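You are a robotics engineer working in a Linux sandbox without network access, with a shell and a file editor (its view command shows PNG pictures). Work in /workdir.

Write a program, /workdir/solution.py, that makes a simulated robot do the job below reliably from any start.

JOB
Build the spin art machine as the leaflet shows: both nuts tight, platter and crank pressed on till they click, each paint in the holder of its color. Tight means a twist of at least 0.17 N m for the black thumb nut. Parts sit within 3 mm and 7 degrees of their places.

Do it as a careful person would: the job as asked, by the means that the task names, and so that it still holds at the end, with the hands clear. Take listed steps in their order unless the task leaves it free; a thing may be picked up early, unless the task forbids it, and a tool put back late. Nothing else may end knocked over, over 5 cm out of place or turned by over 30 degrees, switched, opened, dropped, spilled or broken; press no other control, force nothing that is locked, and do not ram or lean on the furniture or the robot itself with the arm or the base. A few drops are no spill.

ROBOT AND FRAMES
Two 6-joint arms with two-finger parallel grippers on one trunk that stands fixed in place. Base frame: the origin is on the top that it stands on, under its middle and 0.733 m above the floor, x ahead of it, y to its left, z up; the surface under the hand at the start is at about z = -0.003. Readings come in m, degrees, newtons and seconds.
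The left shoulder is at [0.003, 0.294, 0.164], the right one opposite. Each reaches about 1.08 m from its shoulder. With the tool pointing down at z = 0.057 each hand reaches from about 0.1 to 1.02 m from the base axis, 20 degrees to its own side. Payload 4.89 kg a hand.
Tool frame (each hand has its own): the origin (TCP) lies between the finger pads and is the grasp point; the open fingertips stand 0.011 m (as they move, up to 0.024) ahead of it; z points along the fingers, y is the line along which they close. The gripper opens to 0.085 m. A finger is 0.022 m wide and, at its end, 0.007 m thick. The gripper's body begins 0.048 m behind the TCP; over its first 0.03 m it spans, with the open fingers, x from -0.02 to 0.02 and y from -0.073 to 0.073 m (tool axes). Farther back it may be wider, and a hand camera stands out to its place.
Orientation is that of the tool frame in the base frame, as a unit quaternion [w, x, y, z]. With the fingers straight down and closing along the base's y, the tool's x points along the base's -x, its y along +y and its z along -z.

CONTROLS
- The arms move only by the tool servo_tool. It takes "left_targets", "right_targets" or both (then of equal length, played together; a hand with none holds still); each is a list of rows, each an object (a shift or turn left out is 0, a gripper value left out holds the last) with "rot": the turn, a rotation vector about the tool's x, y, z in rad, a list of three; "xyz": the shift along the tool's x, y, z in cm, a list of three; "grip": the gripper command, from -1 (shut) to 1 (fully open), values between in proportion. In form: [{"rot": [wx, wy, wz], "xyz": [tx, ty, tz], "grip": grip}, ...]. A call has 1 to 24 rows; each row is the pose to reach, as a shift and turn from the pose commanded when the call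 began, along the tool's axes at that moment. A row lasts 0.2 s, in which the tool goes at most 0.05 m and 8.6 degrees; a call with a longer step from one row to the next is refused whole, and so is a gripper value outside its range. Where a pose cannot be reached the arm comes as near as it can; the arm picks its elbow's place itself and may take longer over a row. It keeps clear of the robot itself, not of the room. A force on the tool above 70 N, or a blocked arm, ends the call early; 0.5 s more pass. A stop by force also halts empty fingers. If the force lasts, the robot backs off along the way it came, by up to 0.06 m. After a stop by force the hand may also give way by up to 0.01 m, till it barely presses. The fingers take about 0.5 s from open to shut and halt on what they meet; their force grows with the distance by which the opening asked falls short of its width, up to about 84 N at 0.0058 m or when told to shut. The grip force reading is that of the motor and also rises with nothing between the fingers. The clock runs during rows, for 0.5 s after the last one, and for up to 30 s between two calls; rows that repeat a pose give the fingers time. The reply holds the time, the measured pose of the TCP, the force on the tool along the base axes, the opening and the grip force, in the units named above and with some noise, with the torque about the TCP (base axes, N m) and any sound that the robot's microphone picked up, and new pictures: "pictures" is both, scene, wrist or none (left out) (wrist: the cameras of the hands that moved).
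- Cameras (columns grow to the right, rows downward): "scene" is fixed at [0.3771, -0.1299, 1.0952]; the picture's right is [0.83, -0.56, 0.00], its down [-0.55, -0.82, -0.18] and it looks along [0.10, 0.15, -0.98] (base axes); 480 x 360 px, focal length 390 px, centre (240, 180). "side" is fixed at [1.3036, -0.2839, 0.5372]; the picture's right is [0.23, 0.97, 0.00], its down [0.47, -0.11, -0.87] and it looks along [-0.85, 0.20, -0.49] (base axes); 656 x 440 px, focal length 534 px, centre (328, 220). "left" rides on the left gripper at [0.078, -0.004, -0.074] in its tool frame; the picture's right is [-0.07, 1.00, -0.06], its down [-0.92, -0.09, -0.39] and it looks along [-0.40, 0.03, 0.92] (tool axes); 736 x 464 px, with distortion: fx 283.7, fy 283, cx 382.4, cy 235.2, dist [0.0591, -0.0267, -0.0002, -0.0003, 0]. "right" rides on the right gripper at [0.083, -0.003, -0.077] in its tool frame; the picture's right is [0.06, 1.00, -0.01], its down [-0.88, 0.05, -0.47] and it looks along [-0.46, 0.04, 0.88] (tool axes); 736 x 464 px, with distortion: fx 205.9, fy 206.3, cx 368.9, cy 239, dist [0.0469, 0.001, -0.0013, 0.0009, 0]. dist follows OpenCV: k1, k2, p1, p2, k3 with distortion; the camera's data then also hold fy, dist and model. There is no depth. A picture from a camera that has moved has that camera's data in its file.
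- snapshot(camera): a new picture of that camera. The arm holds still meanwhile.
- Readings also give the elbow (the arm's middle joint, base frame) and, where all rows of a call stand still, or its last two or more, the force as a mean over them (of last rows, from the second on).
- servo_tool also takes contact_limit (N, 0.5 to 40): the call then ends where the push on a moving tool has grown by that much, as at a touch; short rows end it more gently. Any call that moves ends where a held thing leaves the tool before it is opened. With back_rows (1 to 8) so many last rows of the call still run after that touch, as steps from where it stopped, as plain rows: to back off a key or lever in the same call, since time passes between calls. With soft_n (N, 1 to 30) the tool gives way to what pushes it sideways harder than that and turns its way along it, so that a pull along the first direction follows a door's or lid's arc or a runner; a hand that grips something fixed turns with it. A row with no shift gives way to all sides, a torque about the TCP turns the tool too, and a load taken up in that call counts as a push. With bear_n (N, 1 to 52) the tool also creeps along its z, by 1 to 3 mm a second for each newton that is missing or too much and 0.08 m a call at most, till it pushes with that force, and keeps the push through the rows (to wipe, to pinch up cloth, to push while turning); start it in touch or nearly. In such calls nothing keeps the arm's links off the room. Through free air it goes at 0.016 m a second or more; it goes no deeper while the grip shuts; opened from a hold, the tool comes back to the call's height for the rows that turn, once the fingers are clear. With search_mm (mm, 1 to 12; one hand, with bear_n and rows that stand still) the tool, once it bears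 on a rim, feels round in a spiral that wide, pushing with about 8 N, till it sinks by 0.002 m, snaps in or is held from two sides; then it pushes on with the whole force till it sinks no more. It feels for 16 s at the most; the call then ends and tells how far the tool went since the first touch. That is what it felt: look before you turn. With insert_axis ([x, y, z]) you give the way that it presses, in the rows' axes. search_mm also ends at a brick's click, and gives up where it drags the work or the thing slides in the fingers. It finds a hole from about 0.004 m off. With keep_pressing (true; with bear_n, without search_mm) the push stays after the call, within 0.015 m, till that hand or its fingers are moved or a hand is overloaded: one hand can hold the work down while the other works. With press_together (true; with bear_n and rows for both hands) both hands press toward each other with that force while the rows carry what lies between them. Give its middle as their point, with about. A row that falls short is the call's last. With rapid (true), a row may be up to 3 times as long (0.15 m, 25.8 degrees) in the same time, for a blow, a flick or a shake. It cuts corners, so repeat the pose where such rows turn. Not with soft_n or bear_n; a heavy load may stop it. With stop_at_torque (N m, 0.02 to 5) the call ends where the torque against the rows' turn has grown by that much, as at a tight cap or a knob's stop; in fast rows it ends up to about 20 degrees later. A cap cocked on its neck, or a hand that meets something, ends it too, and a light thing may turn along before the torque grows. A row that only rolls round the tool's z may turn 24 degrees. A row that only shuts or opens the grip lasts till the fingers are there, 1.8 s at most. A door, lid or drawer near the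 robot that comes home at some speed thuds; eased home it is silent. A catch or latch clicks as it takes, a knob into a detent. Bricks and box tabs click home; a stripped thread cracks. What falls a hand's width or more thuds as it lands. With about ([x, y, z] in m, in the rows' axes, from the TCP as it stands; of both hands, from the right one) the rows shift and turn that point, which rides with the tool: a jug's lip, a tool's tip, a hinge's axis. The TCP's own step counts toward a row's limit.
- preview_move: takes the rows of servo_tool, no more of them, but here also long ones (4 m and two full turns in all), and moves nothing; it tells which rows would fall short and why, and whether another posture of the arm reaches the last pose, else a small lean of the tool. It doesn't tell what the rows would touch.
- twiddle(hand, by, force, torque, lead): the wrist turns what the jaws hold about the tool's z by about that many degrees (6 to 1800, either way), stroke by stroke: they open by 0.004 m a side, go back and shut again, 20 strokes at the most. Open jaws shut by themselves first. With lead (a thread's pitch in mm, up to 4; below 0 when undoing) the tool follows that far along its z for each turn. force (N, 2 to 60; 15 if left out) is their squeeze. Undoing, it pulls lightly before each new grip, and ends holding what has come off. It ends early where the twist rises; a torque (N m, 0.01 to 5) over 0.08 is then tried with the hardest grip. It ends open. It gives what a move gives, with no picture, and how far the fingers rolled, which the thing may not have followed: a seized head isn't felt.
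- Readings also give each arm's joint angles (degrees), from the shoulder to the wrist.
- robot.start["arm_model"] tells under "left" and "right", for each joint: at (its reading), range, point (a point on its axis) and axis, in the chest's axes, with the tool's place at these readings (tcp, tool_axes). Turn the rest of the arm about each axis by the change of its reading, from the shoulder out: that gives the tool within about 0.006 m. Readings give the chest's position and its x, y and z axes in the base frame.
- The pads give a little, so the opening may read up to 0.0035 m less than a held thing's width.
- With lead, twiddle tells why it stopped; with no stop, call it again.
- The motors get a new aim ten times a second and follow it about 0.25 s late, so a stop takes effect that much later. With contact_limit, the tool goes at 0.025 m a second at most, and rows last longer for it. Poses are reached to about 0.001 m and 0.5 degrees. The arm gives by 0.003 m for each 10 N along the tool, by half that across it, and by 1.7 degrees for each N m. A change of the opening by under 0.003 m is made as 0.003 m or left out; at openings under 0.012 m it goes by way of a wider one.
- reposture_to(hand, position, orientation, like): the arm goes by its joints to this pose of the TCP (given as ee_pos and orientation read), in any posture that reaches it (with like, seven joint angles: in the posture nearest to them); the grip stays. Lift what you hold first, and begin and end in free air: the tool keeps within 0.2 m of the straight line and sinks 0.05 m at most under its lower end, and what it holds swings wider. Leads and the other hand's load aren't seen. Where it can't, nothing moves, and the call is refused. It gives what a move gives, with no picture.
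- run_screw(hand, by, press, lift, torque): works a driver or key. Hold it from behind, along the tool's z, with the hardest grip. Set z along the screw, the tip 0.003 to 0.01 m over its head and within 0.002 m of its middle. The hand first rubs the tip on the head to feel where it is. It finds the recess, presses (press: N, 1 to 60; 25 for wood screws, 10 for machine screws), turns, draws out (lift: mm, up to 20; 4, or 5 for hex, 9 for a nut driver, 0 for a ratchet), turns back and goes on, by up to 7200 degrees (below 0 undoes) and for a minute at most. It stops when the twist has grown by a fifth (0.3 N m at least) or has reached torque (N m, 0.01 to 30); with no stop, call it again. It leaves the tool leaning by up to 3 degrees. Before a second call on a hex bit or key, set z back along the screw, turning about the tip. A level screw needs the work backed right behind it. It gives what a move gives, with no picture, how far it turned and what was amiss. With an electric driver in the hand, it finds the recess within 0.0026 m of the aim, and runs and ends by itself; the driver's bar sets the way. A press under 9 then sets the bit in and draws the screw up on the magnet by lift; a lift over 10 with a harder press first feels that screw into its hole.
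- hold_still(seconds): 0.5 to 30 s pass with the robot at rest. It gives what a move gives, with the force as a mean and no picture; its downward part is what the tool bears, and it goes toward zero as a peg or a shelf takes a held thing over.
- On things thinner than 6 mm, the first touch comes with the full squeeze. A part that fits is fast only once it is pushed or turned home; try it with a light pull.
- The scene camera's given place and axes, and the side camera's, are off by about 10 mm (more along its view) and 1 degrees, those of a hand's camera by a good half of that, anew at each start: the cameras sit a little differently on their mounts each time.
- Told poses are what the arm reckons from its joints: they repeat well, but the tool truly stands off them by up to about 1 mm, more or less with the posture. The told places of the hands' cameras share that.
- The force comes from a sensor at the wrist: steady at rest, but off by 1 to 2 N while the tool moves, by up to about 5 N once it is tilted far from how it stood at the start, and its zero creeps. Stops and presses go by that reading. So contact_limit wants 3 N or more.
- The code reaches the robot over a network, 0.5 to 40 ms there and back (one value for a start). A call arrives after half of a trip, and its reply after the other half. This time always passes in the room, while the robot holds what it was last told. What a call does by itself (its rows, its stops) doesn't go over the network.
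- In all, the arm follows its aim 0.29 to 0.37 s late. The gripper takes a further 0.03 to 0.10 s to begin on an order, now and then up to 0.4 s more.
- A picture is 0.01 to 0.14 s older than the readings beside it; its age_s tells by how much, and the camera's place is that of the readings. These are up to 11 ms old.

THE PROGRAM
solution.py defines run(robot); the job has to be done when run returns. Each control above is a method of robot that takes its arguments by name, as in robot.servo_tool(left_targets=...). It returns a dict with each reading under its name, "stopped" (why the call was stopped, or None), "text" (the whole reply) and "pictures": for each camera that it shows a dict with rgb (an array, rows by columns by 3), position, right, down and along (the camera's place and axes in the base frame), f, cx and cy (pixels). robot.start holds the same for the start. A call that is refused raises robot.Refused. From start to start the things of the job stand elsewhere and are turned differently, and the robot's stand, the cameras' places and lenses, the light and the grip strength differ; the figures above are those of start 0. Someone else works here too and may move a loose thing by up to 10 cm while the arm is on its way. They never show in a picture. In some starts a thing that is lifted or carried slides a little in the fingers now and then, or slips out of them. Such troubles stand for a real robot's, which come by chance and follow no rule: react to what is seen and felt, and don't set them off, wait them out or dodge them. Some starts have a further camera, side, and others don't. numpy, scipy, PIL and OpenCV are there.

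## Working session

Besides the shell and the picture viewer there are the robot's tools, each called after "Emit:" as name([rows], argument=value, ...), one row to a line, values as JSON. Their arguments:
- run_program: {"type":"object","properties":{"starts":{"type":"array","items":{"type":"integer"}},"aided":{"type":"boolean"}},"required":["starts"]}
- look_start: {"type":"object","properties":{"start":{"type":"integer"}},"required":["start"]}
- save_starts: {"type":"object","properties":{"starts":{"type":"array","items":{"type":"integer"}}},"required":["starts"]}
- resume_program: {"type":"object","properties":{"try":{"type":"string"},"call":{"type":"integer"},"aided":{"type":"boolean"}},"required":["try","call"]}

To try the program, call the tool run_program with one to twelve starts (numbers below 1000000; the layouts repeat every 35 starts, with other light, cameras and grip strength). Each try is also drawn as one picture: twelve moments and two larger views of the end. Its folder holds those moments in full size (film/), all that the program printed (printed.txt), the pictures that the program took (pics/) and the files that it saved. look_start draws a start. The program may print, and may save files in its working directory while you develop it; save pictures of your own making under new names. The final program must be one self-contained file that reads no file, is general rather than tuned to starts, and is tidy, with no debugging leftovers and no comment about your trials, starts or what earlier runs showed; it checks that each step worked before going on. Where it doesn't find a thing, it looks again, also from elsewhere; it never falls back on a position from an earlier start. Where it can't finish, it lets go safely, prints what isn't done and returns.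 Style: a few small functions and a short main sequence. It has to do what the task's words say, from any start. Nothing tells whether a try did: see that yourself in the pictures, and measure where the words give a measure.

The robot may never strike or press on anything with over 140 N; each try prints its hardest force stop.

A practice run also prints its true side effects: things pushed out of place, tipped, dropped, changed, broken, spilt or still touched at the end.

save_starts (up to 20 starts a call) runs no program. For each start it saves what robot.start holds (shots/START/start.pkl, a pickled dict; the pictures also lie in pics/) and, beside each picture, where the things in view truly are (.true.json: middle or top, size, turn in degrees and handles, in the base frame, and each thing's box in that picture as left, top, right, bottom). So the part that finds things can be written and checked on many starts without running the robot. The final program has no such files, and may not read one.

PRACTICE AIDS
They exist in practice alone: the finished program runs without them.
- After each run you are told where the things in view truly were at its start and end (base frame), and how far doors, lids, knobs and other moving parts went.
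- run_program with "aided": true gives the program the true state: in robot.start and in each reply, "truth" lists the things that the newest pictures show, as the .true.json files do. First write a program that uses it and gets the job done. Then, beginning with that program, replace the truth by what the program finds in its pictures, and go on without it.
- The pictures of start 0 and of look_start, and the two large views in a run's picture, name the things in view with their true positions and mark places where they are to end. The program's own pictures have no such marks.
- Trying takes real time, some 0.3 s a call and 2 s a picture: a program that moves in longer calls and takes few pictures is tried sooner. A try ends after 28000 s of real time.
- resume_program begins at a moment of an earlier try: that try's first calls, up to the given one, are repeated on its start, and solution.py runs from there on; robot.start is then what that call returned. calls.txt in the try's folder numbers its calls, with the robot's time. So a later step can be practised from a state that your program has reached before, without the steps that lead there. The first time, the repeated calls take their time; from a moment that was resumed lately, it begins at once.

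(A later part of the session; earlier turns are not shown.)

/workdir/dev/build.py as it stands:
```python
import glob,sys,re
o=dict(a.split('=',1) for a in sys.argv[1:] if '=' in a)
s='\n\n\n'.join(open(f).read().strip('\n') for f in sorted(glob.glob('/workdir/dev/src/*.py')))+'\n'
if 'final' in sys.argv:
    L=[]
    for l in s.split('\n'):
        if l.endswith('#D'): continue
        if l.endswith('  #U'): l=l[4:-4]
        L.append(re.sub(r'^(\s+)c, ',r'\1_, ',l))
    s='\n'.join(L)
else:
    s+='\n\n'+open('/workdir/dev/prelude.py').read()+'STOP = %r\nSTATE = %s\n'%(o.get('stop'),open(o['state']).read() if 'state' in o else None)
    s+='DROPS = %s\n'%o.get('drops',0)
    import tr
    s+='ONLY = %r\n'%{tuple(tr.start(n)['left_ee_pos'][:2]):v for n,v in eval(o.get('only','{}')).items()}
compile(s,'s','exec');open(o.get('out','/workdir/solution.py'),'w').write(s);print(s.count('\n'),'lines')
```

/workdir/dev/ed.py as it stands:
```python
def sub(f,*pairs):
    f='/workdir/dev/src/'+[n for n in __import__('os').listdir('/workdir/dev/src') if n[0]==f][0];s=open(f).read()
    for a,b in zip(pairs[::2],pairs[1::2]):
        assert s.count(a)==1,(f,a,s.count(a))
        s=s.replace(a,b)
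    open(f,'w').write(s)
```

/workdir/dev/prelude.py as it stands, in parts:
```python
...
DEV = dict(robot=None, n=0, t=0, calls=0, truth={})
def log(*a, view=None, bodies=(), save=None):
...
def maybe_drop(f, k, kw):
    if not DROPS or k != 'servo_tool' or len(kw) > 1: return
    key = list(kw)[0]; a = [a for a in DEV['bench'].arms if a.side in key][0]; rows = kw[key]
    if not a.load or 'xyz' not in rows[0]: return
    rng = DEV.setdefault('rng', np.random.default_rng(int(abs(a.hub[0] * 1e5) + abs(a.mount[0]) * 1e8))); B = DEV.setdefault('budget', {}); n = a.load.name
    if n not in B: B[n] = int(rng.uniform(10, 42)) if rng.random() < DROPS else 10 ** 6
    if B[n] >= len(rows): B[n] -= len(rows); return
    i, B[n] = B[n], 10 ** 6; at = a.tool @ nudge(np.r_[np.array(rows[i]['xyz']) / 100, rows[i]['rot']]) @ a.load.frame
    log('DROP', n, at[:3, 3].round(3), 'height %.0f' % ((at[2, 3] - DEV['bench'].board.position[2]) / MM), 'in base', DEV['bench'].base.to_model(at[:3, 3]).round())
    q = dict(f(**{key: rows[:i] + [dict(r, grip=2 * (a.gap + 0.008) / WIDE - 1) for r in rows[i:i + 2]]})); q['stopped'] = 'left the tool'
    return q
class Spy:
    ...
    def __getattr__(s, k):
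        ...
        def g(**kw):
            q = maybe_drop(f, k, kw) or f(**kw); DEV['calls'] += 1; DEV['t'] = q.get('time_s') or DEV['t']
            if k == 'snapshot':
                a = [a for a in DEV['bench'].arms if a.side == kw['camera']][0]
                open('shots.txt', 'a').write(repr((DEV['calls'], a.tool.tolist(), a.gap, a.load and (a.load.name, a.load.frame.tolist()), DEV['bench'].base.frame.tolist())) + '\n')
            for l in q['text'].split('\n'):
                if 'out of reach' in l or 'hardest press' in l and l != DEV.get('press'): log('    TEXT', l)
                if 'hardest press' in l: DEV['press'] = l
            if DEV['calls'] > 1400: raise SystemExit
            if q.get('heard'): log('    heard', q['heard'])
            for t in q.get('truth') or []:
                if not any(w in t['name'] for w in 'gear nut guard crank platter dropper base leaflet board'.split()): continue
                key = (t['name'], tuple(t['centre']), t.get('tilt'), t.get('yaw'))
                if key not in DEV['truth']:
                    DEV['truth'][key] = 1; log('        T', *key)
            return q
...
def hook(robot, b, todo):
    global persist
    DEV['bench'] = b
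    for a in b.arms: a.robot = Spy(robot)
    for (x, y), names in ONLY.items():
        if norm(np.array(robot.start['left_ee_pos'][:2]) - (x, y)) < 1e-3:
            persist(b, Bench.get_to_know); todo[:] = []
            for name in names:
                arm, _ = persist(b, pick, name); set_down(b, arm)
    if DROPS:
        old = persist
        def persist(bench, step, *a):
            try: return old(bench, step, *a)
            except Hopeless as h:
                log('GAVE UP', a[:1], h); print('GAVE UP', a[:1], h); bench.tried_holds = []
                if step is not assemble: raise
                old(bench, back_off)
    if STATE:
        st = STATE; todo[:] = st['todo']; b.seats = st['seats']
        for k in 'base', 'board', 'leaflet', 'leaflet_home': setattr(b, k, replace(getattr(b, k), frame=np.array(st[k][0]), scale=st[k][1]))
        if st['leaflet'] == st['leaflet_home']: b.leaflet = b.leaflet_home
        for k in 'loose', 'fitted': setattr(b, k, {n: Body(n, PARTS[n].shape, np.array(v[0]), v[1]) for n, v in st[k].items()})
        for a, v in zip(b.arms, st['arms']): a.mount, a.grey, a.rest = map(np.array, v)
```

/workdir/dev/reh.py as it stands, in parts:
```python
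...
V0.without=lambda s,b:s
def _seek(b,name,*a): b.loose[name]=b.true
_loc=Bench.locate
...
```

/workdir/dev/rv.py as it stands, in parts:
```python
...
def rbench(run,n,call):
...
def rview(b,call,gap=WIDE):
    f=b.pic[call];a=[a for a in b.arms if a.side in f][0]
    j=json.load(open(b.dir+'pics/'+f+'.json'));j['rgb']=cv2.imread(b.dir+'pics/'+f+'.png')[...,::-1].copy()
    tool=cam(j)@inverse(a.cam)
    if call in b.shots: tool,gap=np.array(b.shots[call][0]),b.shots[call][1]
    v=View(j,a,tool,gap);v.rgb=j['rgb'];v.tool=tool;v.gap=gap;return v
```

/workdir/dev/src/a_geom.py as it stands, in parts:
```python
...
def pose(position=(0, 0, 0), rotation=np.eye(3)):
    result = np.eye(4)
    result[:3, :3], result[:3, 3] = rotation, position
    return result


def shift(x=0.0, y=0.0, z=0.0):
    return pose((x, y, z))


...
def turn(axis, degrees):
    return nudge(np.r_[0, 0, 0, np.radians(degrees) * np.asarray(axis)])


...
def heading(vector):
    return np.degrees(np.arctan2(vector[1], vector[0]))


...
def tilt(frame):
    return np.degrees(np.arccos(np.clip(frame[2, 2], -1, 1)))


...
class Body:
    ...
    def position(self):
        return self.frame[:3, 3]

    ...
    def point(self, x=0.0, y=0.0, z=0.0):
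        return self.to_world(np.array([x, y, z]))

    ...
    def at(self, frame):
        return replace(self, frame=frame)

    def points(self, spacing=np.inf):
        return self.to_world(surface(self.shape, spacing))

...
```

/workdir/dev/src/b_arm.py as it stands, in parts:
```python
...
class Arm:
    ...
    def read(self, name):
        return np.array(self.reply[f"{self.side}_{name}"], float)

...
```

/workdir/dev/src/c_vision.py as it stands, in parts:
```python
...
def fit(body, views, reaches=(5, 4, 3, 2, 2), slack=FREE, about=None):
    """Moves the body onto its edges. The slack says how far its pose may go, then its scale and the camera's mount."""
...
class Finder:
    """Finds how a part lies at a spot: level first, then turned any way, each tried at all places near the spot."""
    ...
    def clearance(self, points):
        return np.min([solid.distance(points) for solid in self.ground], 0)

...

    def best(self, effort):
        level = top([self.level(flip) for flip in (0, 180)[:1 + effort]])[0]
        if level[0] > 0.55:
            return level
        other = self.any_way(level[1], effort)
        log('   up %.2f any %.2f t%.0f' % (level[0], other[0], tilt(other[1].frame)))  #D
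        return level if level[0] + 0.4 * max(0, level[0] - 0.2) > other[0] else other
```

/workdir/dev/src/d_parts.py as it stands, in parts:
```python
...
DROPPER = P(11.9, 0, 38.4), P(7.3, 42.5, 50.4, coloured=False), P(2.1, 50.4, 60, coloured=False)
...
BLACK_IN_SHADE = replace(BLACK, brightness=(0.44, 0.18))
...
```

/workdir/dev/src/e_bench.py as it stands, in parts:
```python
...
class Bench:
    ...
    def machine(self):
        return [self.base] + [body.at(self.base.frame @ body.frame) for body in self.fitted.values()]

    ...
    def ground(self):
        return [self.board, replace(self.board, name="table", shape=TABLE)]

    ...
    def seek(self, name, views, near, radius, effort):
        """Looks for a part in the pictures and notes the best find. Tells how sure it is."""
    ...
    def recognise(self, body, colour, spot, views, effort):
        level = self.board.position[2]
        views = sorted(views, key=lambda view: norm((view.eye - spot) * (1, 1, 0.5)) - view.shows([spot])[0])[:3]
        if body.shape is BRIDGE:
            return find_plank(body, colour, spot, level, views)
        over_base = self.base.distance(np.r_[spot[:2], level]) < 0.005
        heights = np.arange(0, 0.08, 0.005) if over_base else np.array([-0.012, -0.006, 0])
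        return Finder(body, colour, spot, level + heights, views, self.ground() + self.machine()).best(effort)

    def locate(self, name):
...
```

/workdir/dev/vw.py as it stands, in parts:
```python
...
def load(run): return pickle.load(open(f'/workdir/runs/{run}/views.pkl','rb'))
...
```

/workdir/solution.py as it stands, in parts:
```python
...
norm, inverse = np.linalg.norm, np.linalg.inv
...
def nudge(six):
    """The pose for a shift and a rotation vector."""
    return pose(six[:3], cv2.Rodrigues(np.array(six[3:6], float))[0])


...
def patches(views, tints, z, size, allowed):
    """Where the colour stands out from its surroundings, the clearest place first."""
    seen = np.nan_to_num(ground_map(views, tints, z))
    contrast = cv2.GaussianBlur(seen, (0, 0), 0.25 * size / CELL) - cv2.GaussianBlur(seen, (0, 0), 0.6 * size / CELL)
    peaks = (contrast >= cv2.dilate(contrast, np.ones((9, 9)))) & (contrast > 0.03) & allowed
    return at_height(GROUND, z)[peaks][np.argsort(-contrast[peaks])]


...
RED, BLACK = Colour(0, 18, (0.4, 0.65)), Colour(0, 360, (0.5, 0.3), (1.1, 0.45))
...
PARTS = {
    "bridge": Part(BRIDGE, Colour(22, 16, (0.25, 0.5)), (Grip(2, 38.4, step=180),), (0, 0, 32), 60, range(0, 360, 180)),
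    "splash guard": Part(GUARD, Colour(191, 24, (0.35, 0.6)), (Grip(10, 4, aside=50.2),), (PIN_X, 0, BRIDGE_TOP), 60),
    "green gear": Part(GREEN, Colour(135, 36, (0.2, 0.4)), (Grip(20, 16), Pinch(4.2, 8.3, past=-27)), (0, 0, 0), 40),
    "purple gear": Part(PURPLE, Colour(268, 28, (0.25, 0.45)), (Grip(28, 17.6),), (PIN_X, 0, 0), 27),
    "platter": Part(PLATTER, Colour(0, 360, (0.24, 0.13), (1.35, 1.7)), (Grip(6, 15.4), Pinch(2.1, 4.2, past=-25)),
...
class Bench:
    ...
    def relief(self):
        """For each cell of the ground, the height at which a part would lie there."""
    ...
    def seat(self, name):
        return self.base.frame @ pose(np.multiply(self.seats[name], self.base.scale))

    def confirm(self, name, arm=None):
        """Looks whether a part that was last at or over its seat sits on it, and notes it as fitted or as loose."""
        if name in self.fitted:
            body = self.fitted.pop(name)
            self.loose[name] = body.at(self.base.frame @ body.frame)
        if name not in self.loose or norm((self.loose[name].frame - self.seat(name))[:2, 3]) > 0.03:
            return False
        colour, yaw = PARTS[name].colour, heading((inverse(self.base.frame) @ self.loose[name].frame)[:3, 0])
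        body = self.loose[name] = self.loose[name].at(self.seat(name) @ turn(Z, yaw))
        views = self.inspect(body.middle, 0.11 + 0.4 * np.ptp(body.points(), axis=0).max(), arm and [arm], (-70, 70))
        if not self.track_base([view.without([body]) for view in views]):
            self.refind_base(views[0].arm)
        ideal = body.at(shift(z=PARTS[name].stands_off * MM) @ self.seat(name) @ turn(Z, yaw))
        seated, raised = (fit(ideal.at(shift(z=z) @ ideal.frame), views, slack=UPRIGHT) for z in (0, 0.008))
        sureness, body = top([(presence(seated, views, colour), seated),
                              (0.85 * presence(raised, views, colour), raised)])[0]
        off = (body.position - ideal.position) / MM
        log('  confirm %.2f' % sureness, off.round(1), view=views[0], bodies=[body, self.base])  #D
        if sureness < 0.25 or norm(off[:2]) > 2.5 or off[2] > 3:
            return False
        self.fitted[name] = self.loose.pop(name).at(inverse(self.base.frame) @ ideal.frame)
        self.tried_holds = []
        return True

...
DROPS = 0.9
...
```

```bash
cd /workdir/dev; python - <<'E'
from ed import sub
sub('e','''        return Finder(body, colour, spot, level + heights, views, self.ground() + self.machine()).best(effort)
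''','''        finder = Finder(body, colour, spot, level + heights, views, self.ground() + self.machine())
        sureness, body = finder.best(effort)
        return sureness, finder.settled(body) if body.shape is DROPPER else body
''')
sub('c','''    def best(self, effort):
''','''    def settled(self, body):
        """A cylinder that is found about on its side, and about on the ground, lies quite so."""
        flat = body.at(pose(body.position) @ turn(Z, heading(body.frame[:3, 2])) @ turn(Y, 90))
        gap = self.clearance(flat.points()).min()
        if abs(tilt(body.frame) - 90) > 5 or abs(gap) > 0.005:
            return body
        flat = flat.at(shift(z=-gap) @ flat.frame)
        return fit(flat, self.views, (3, 3, 3), (0.001, 0.001, 0, 0, 0, 0.02), pose(flat.middle))

    def best(self, effort):
''')
E
cat > t40.py <<'E'
from rv import *
import re
k=0
for d in sorted(glob.glob('/workdir/runs/01[89]_*')):
    L=open(d+'/log.txt').read().split('\n');run,n=int(d[14:17]),int(d.split('start')[1])
    for i,l in enumerate(L):
        m=re.search(r'grasp (\w+) paint at \[(.*?)\] tilt (\d+).*pitch (-?\d+)',l)
        if m and 80<int(m[3])<100:
            k+=1
            if k%2!=int(sys.argv[1]): continue
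            T=[x for x in L[:i] if ' T %s paint'%m[1] in x];c=int(l.split()[0]);name=m[1]+' paint'
            b=rbench(run,n,c);b.base=b.base.at(np.array(b.shots[c][3]));b.loose.pop(name,None)
            V=[rview(b,q) for q in sorted(b.pic) if q<=c][-3:]
            b.seek(name,V,np.array(m[2].split(),float),0.06,1);o=b.loose[name]
            print(n,m[2],'->',o.position.round(4),o.point(z=30).round(4),T and T[-1].split('dropper')[1],flush=True)
E
export OMP_NUM_THREADS=1; (python t40.py 0 > o0 2>&1 & python t40.py 1 > o1 2>&1; wait); cat o0 o1
```

```text
120 0.6742 0.0983 0.021  -> [0.6742 0.0983 0.0227] [0.663  0.0725 0.0227]  (0.663, 0.072, 0.022) 90 156.0
125 0.5701 0.2705 0.0127 -> [0.5701 0.2704 0.0139] [0.5949 0.2841 0.0139]  (0.595, 0.284, 0.014) 90 119.0
126 0.7269 0.3322 0.0143 -> [0.7267 0.3321 0.0161] [0.7267 0.3605 0.0161]  (0.727, 0.36, 0.016) 90 -180.0
126  0.4643 -0.2805  0.014  -> [ 0.4641 -0.2803  0.0161] [ 0.4898 -0.2683  0.0161]  (0.49, -0.269, 0.016) 90 116.0
133 0.7641 0.0984 0.0074 -> [0.7639 0.0989 0.01  ] [0.7921 0.0964 0.01  ]  (0.792, 0.096, 0.01) 90 -94.0
136 0.4359 0.1549 0.0168 -> [0.4354 0.155  0.0192] [0.4502 0.1783 0.0192]  (0.45, 0.178, 0.019) 90 -32.0
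152 0.684  0.0678 0.0129 -> [0.6837 0.068  0.0143] [0.681  0.0388 0.0143]  (0.681, 0.038, 0.014) 90 -6.0
115 0.451  0.2589 0.0122 -> [0.4508 0.2589 0.0147] [0.476  0.2739 0.0147]  (0.476, 0.274, 0.015) 90 -59.0
125 0.4961 0.3836 0.0008 -> [0.4961 0.3835 0.0019] [0.4965 0.4118 0.0019]  (0.497, 0.412, 0.002) 90 -1.0
125 0.6452 0.1587 0.0126 -> [0.645  0.1587 0.0139] [0.6478 0.1869 0.0139]  (0.649, 0.187, 0.014) 90 -5.0
126 0.7376 0.0746 0.0014 -> [0.7376 0.075  0.0041] [0.7658 0.0718 0.0041]  (0.765, 0.071, 0.004) 90 84.0
131  0.5809 -0.0219  0.0217 -> [ 0.5809 -0.0219  0.0235] [ 0.6083 -0.0158  0.0235]  (0.608, -0.017, 0.023) 90 -76.0
133 0.6322 0.1945 0.0205 -> [0.6323 0.1944 0.022 ] [0.6138 0.2158 0.022 ]  (0.614, 0.216, 0.022) 90 40.0
152 0.682  0.0703 0.0131 -> [0.682  0.0704 0.0143] [0.6799 0.0411 0.0143]  (0.68, 0.041, 0.014) 90 -5.0
```

```bash
cd /workdir/dev; python - <<'E'
import glob,re,collections
S=collections.defaultdict(list);F=collections.defaultdict(list)
for d in sorted(glob.glob('/workdir/runs/01[6-9]_*')):
    try: L=[l for l in open(d+'/log.txt').read().split('\n') if '   T ' not in l]
    except: continue
    for i,l in enumerate(L):
        if '=====' in l: name=l.split('===== ')[1]
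        if ' confirm ' in l:
            v=float(l.split()[3]);o=list(map(float,l.split('[')[1].split(']')[0].split()))
            ok=v>=.25 and (o[0]**2+o[1]**2)**.5<=2.5 and o[2]<=3
            (S if ok else F)[name].append((v,d[15:].replace('_start',':')))
for k in S: print(k,len(S[k]),sorted(S[k])[:4],'med',sorted(S[k])[len(S[k])//2][0],'| rejected',sorted(F[k])[-3:])
E
```

```text
purple gear 45 [(0.45, '19:152'), (0.46, '18:120'), (0.47, '19:128'), (0.48, '16:57')] med 0.58 | rejected [(0.08, '19:131'), (0.1, '18:115')]
green gear 47 [(0.38, '18:109'), (0.39, '18:127'), (0.4, '18:112'), (0.48, '16:57')] med 0.62 | rejected [(0.14, '19:132'), (0.17, '19:152'), (0.55, '18:112')]
orange gear 47 [(0.43, '19:116'), (0.45, '16:57'), (0.47, '17:107'), (0.48, '18:113')] med 0.59 | rejected [(0.12, '19:139'), (0.13, '18:121'), (0.56, '19:126')]
bridge 44 [(0.49, '16:76'), (0.51, '19:130'), (0.52, '16:70'), (0.54, '17:110')] med 0.64 | rejected [(0.17, '19:136'), (0.24, '19:128')]
first nut 45 [(0.58, '16:70'), (0.59, '16:57'), (0.59, '17:110'), (0.61, '16:100')] med 0.69 | rejected [(0.0, '19:130')]
second nut 47 [(0.55, '16:76'), (0.58, '17:110'), (0.58, '19:130'), (0.59, '17:135')] med 0.67 | rejected [(0.02, '19:139'), (0.08, '19:136'), (0.08, '19:136')]
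splash guard 44 [(0.28, '19:136'), (0.51, '18:120'), (0.58, '16:95'), (0.59, '16:76')] med 0.74 | rejected [(0.1, '19:130')]
crank 42 [(0.43, '16:76'), (0.43, '17:110'), (0.45, '16:57'), (0.45, '16:70')] med 0.61 | rejected [(0.06, '18:121')]
platter 57 [(0.56, '18:120'), (0.59, '16:76'), (0.61, '17:135'), (0.64, '16:70')] med 0.77 | rejected [(0.27, '18:122'), (0.74, '19:132'), (0.75, '19:132')]
red paint 41 [(0.48, '18:123'), (0.49, '16:76'), (0.49, '18:111'), (0.49, '18:120')] med 0.62 | rejected [(0.13, '18:111'), (0.18, '19:119')]
yellow paint 40 [(0.48, '16:76'), (0.48, '19:132'), (0.49, '18:120'), (0.52, '18:115')] med 0.64 | rejected [(0.15, '19:152'), (0.15, '19:152'), (0.21, '19:130')]
blue paint 39 [(0.25, '19:132'), (0.48, '16:76'), (0.49, '18:120'), (0.51, '18:111')] med 0.64 | rejected [(0.23, '19:132'), (0.23, '19:132'), (0.24, '19:126')]
```

```bash
cd /workdir/dev; python - <<'E'
from ed import sub
sub('e','''        if sureness < 0.25 or norm(off[:2]) > 2.5 or off[2] > 3:
''','''        if sureness < (0.25 if "gear" in name else 0.33) or norm(off[:2]) > 2.5 or off[2] > 3:
''')
s=open('prelude.py').read()
s=s.replace('''    if n not in B: B[n] = int(rng.uniform(10, 42)) if rng.random() < DROPS else 10 ** 6
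''','''    if isinstance(DROPS, dict):
        if not DROPS.get(n) or 'insert' not in [f.name for f in traceback.extract_stack()]: return
        d = B.setdefault('d', rng.uniform(0.001, 0.07 if n == 'bridge' else 0.015)); seat = DEV['bench'].seat(n)[:2, 3]
        near = [i for i, r in enumerate(rows) if norm((a.tool @ nudge(np.r_[np.array(r['xyz']) / 100, r['rot']]) @ a.load.frame)[:2, 3] - seat) < d]
        if not near: return
        B[n] = near[0]; DROPS[n] -= 1; del B['d']
    if n not in B: B[n] = int(rng.uniform(10, 42)) if rng.random() < DROPS else 10 ** 6
''').replace('''    if DROPS:
        old = persist
''','''    if isinstance(DROPS, dict): todo[:] = list(DROPS)
    elif DROPS:
        old = persist
''').replace("DEV['calls'] > 1400","DEV['calls'] > (750 if isinstance(DROPS, dict) else 1400)")
open('prelude.py','w').write(s)
E
python build.py final; awk 'length>120{print FILENAME": "FNR}' ../solution.py; timeout 500 bash rh "[32,3]"; python build.py "drops={'purple gear':0,'green gear':0,'orange gear':0,'bridge':3,'red paint':1,'yellow paint':1,'blue paint':1}"
```

```text
1641 lines
../solution.py: 1119
## 32 "/workdir/dev/reh.py", line 59, in locate
    b.true=o;b.moved[name]=1;return _loc(b,name)
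                                    ~~~~^^^^^^^^
  File "/workdir/dev/src/e_bench.py", line 269, in locate
    best = max(best, sureness)
TypeError: '>' not supported between instances of 'NoneType' and 'int'
 123 s robot, 2 cpu
## 3 "/workdir/dev/reh.py", line 59, in locate
    b.true=o;b.moved[name]=1;return _loc(b,name)
                                    ~~~~^^^^^^^^
  File "/workdir/dev/src/e_bench.py", line 269, in locate
    best = max(best, sureness)
TypeError: '>' not supported between instances of 'NoneType' and 'int'
 124 s robot, 1 cpu
1766 lines
```

```bash
cd /workdir/dev; sed -i 's/def _seek(b,name,\*a): b.loose\[name\]=b.true/def _seek(b,name,*a): b.loose[name]=b.true;return 1/' reh.py; python - <<'E'
from ed import sub
sub('e','''        colours, most = (BLACK, BLACK_IN_SHADE) if part.colour is BLACK else (part.colour,), 4 if effort else 7
        for colour, spot in [(colour, spot) for colour in colours
                             for spot in patches(views, map(colour, views), self.relief() + 0.01, size, allowed)[:most]]:
''','''        leads = [(colour, spot) for colour in [part.colour] + [BLACK_IN_SHADE] * (part.colour is BLACK)
                 for spot in patches(views, map(colour, views), self.relief() + 0.01, size, allowed)[:7 - 3 * close]]
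        for colour, spot in leads:
''','''        part, best = PARTS[name], (0.0, None)
''','''        part, best, close = PARTS[name], (0.0, None), effort > 0
''','if whose == name and not effort]','if whose == name and not close]','(paint == name and not effort)','(paint == name and not close)')
E
python build.py final; awk 'length>120{print FILENAME": "FNR}' ../solution.py; timeout 500 bash rh "[32,3]"; python build.py "drops={'purple gear':0,'green gear':0,'orange gear':0,'bridge':3,'red paint':1,'yellow paint':1,'blue paint':1}"
```

```text
1641 lines
## 32 The spin art machine is built. 1244 s robot, 112 cpu
   orangeg r travel<pick {leaflet: (2, 1)}
   orangeg r travel<hover<insert {leaflet: (3, 1)}
   firstnu r travel<pick {leaflet: (2, 1)}
   firstnu r travel<hover<insert {leaflet: (0, 1)}
   crank grasp crank at [ 0.627 -0.3015 0.0119] tilt 89 right cost 38.5 pitch 62 tooltilt 27 gripz 10 crowd 0.0 leaf 27
   crank make room cost 7.2
   crank slide leaflet left cost 15.0 [ 0. 0.2 -1. 0.3] by [0.02 0.03 0. ] 0
   bluepai route cost 100 z 0.23 1 [104, 90, 71, 59, 50, 42, 37, 33, 30, 28, 27, 28, 29, 31, 36, 44, 756, 8040, 23747, 48138, 82986]
   bluepai l travel<hover<insert {leaflet: (5, 1)}
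   bluepai slide leaflet left cost 15.0 [ 0. 0.2 -1. 0.3] by [-0.02 -0.03 0. ] 0
## 3 The spin art machine is built. 1122 s robot, 44 cpu
   purpleg set down purple gear [ 0.544 -0.401 0.02 ] cost 39.2 tilt 90 tooltilt 1
1766 lines
```

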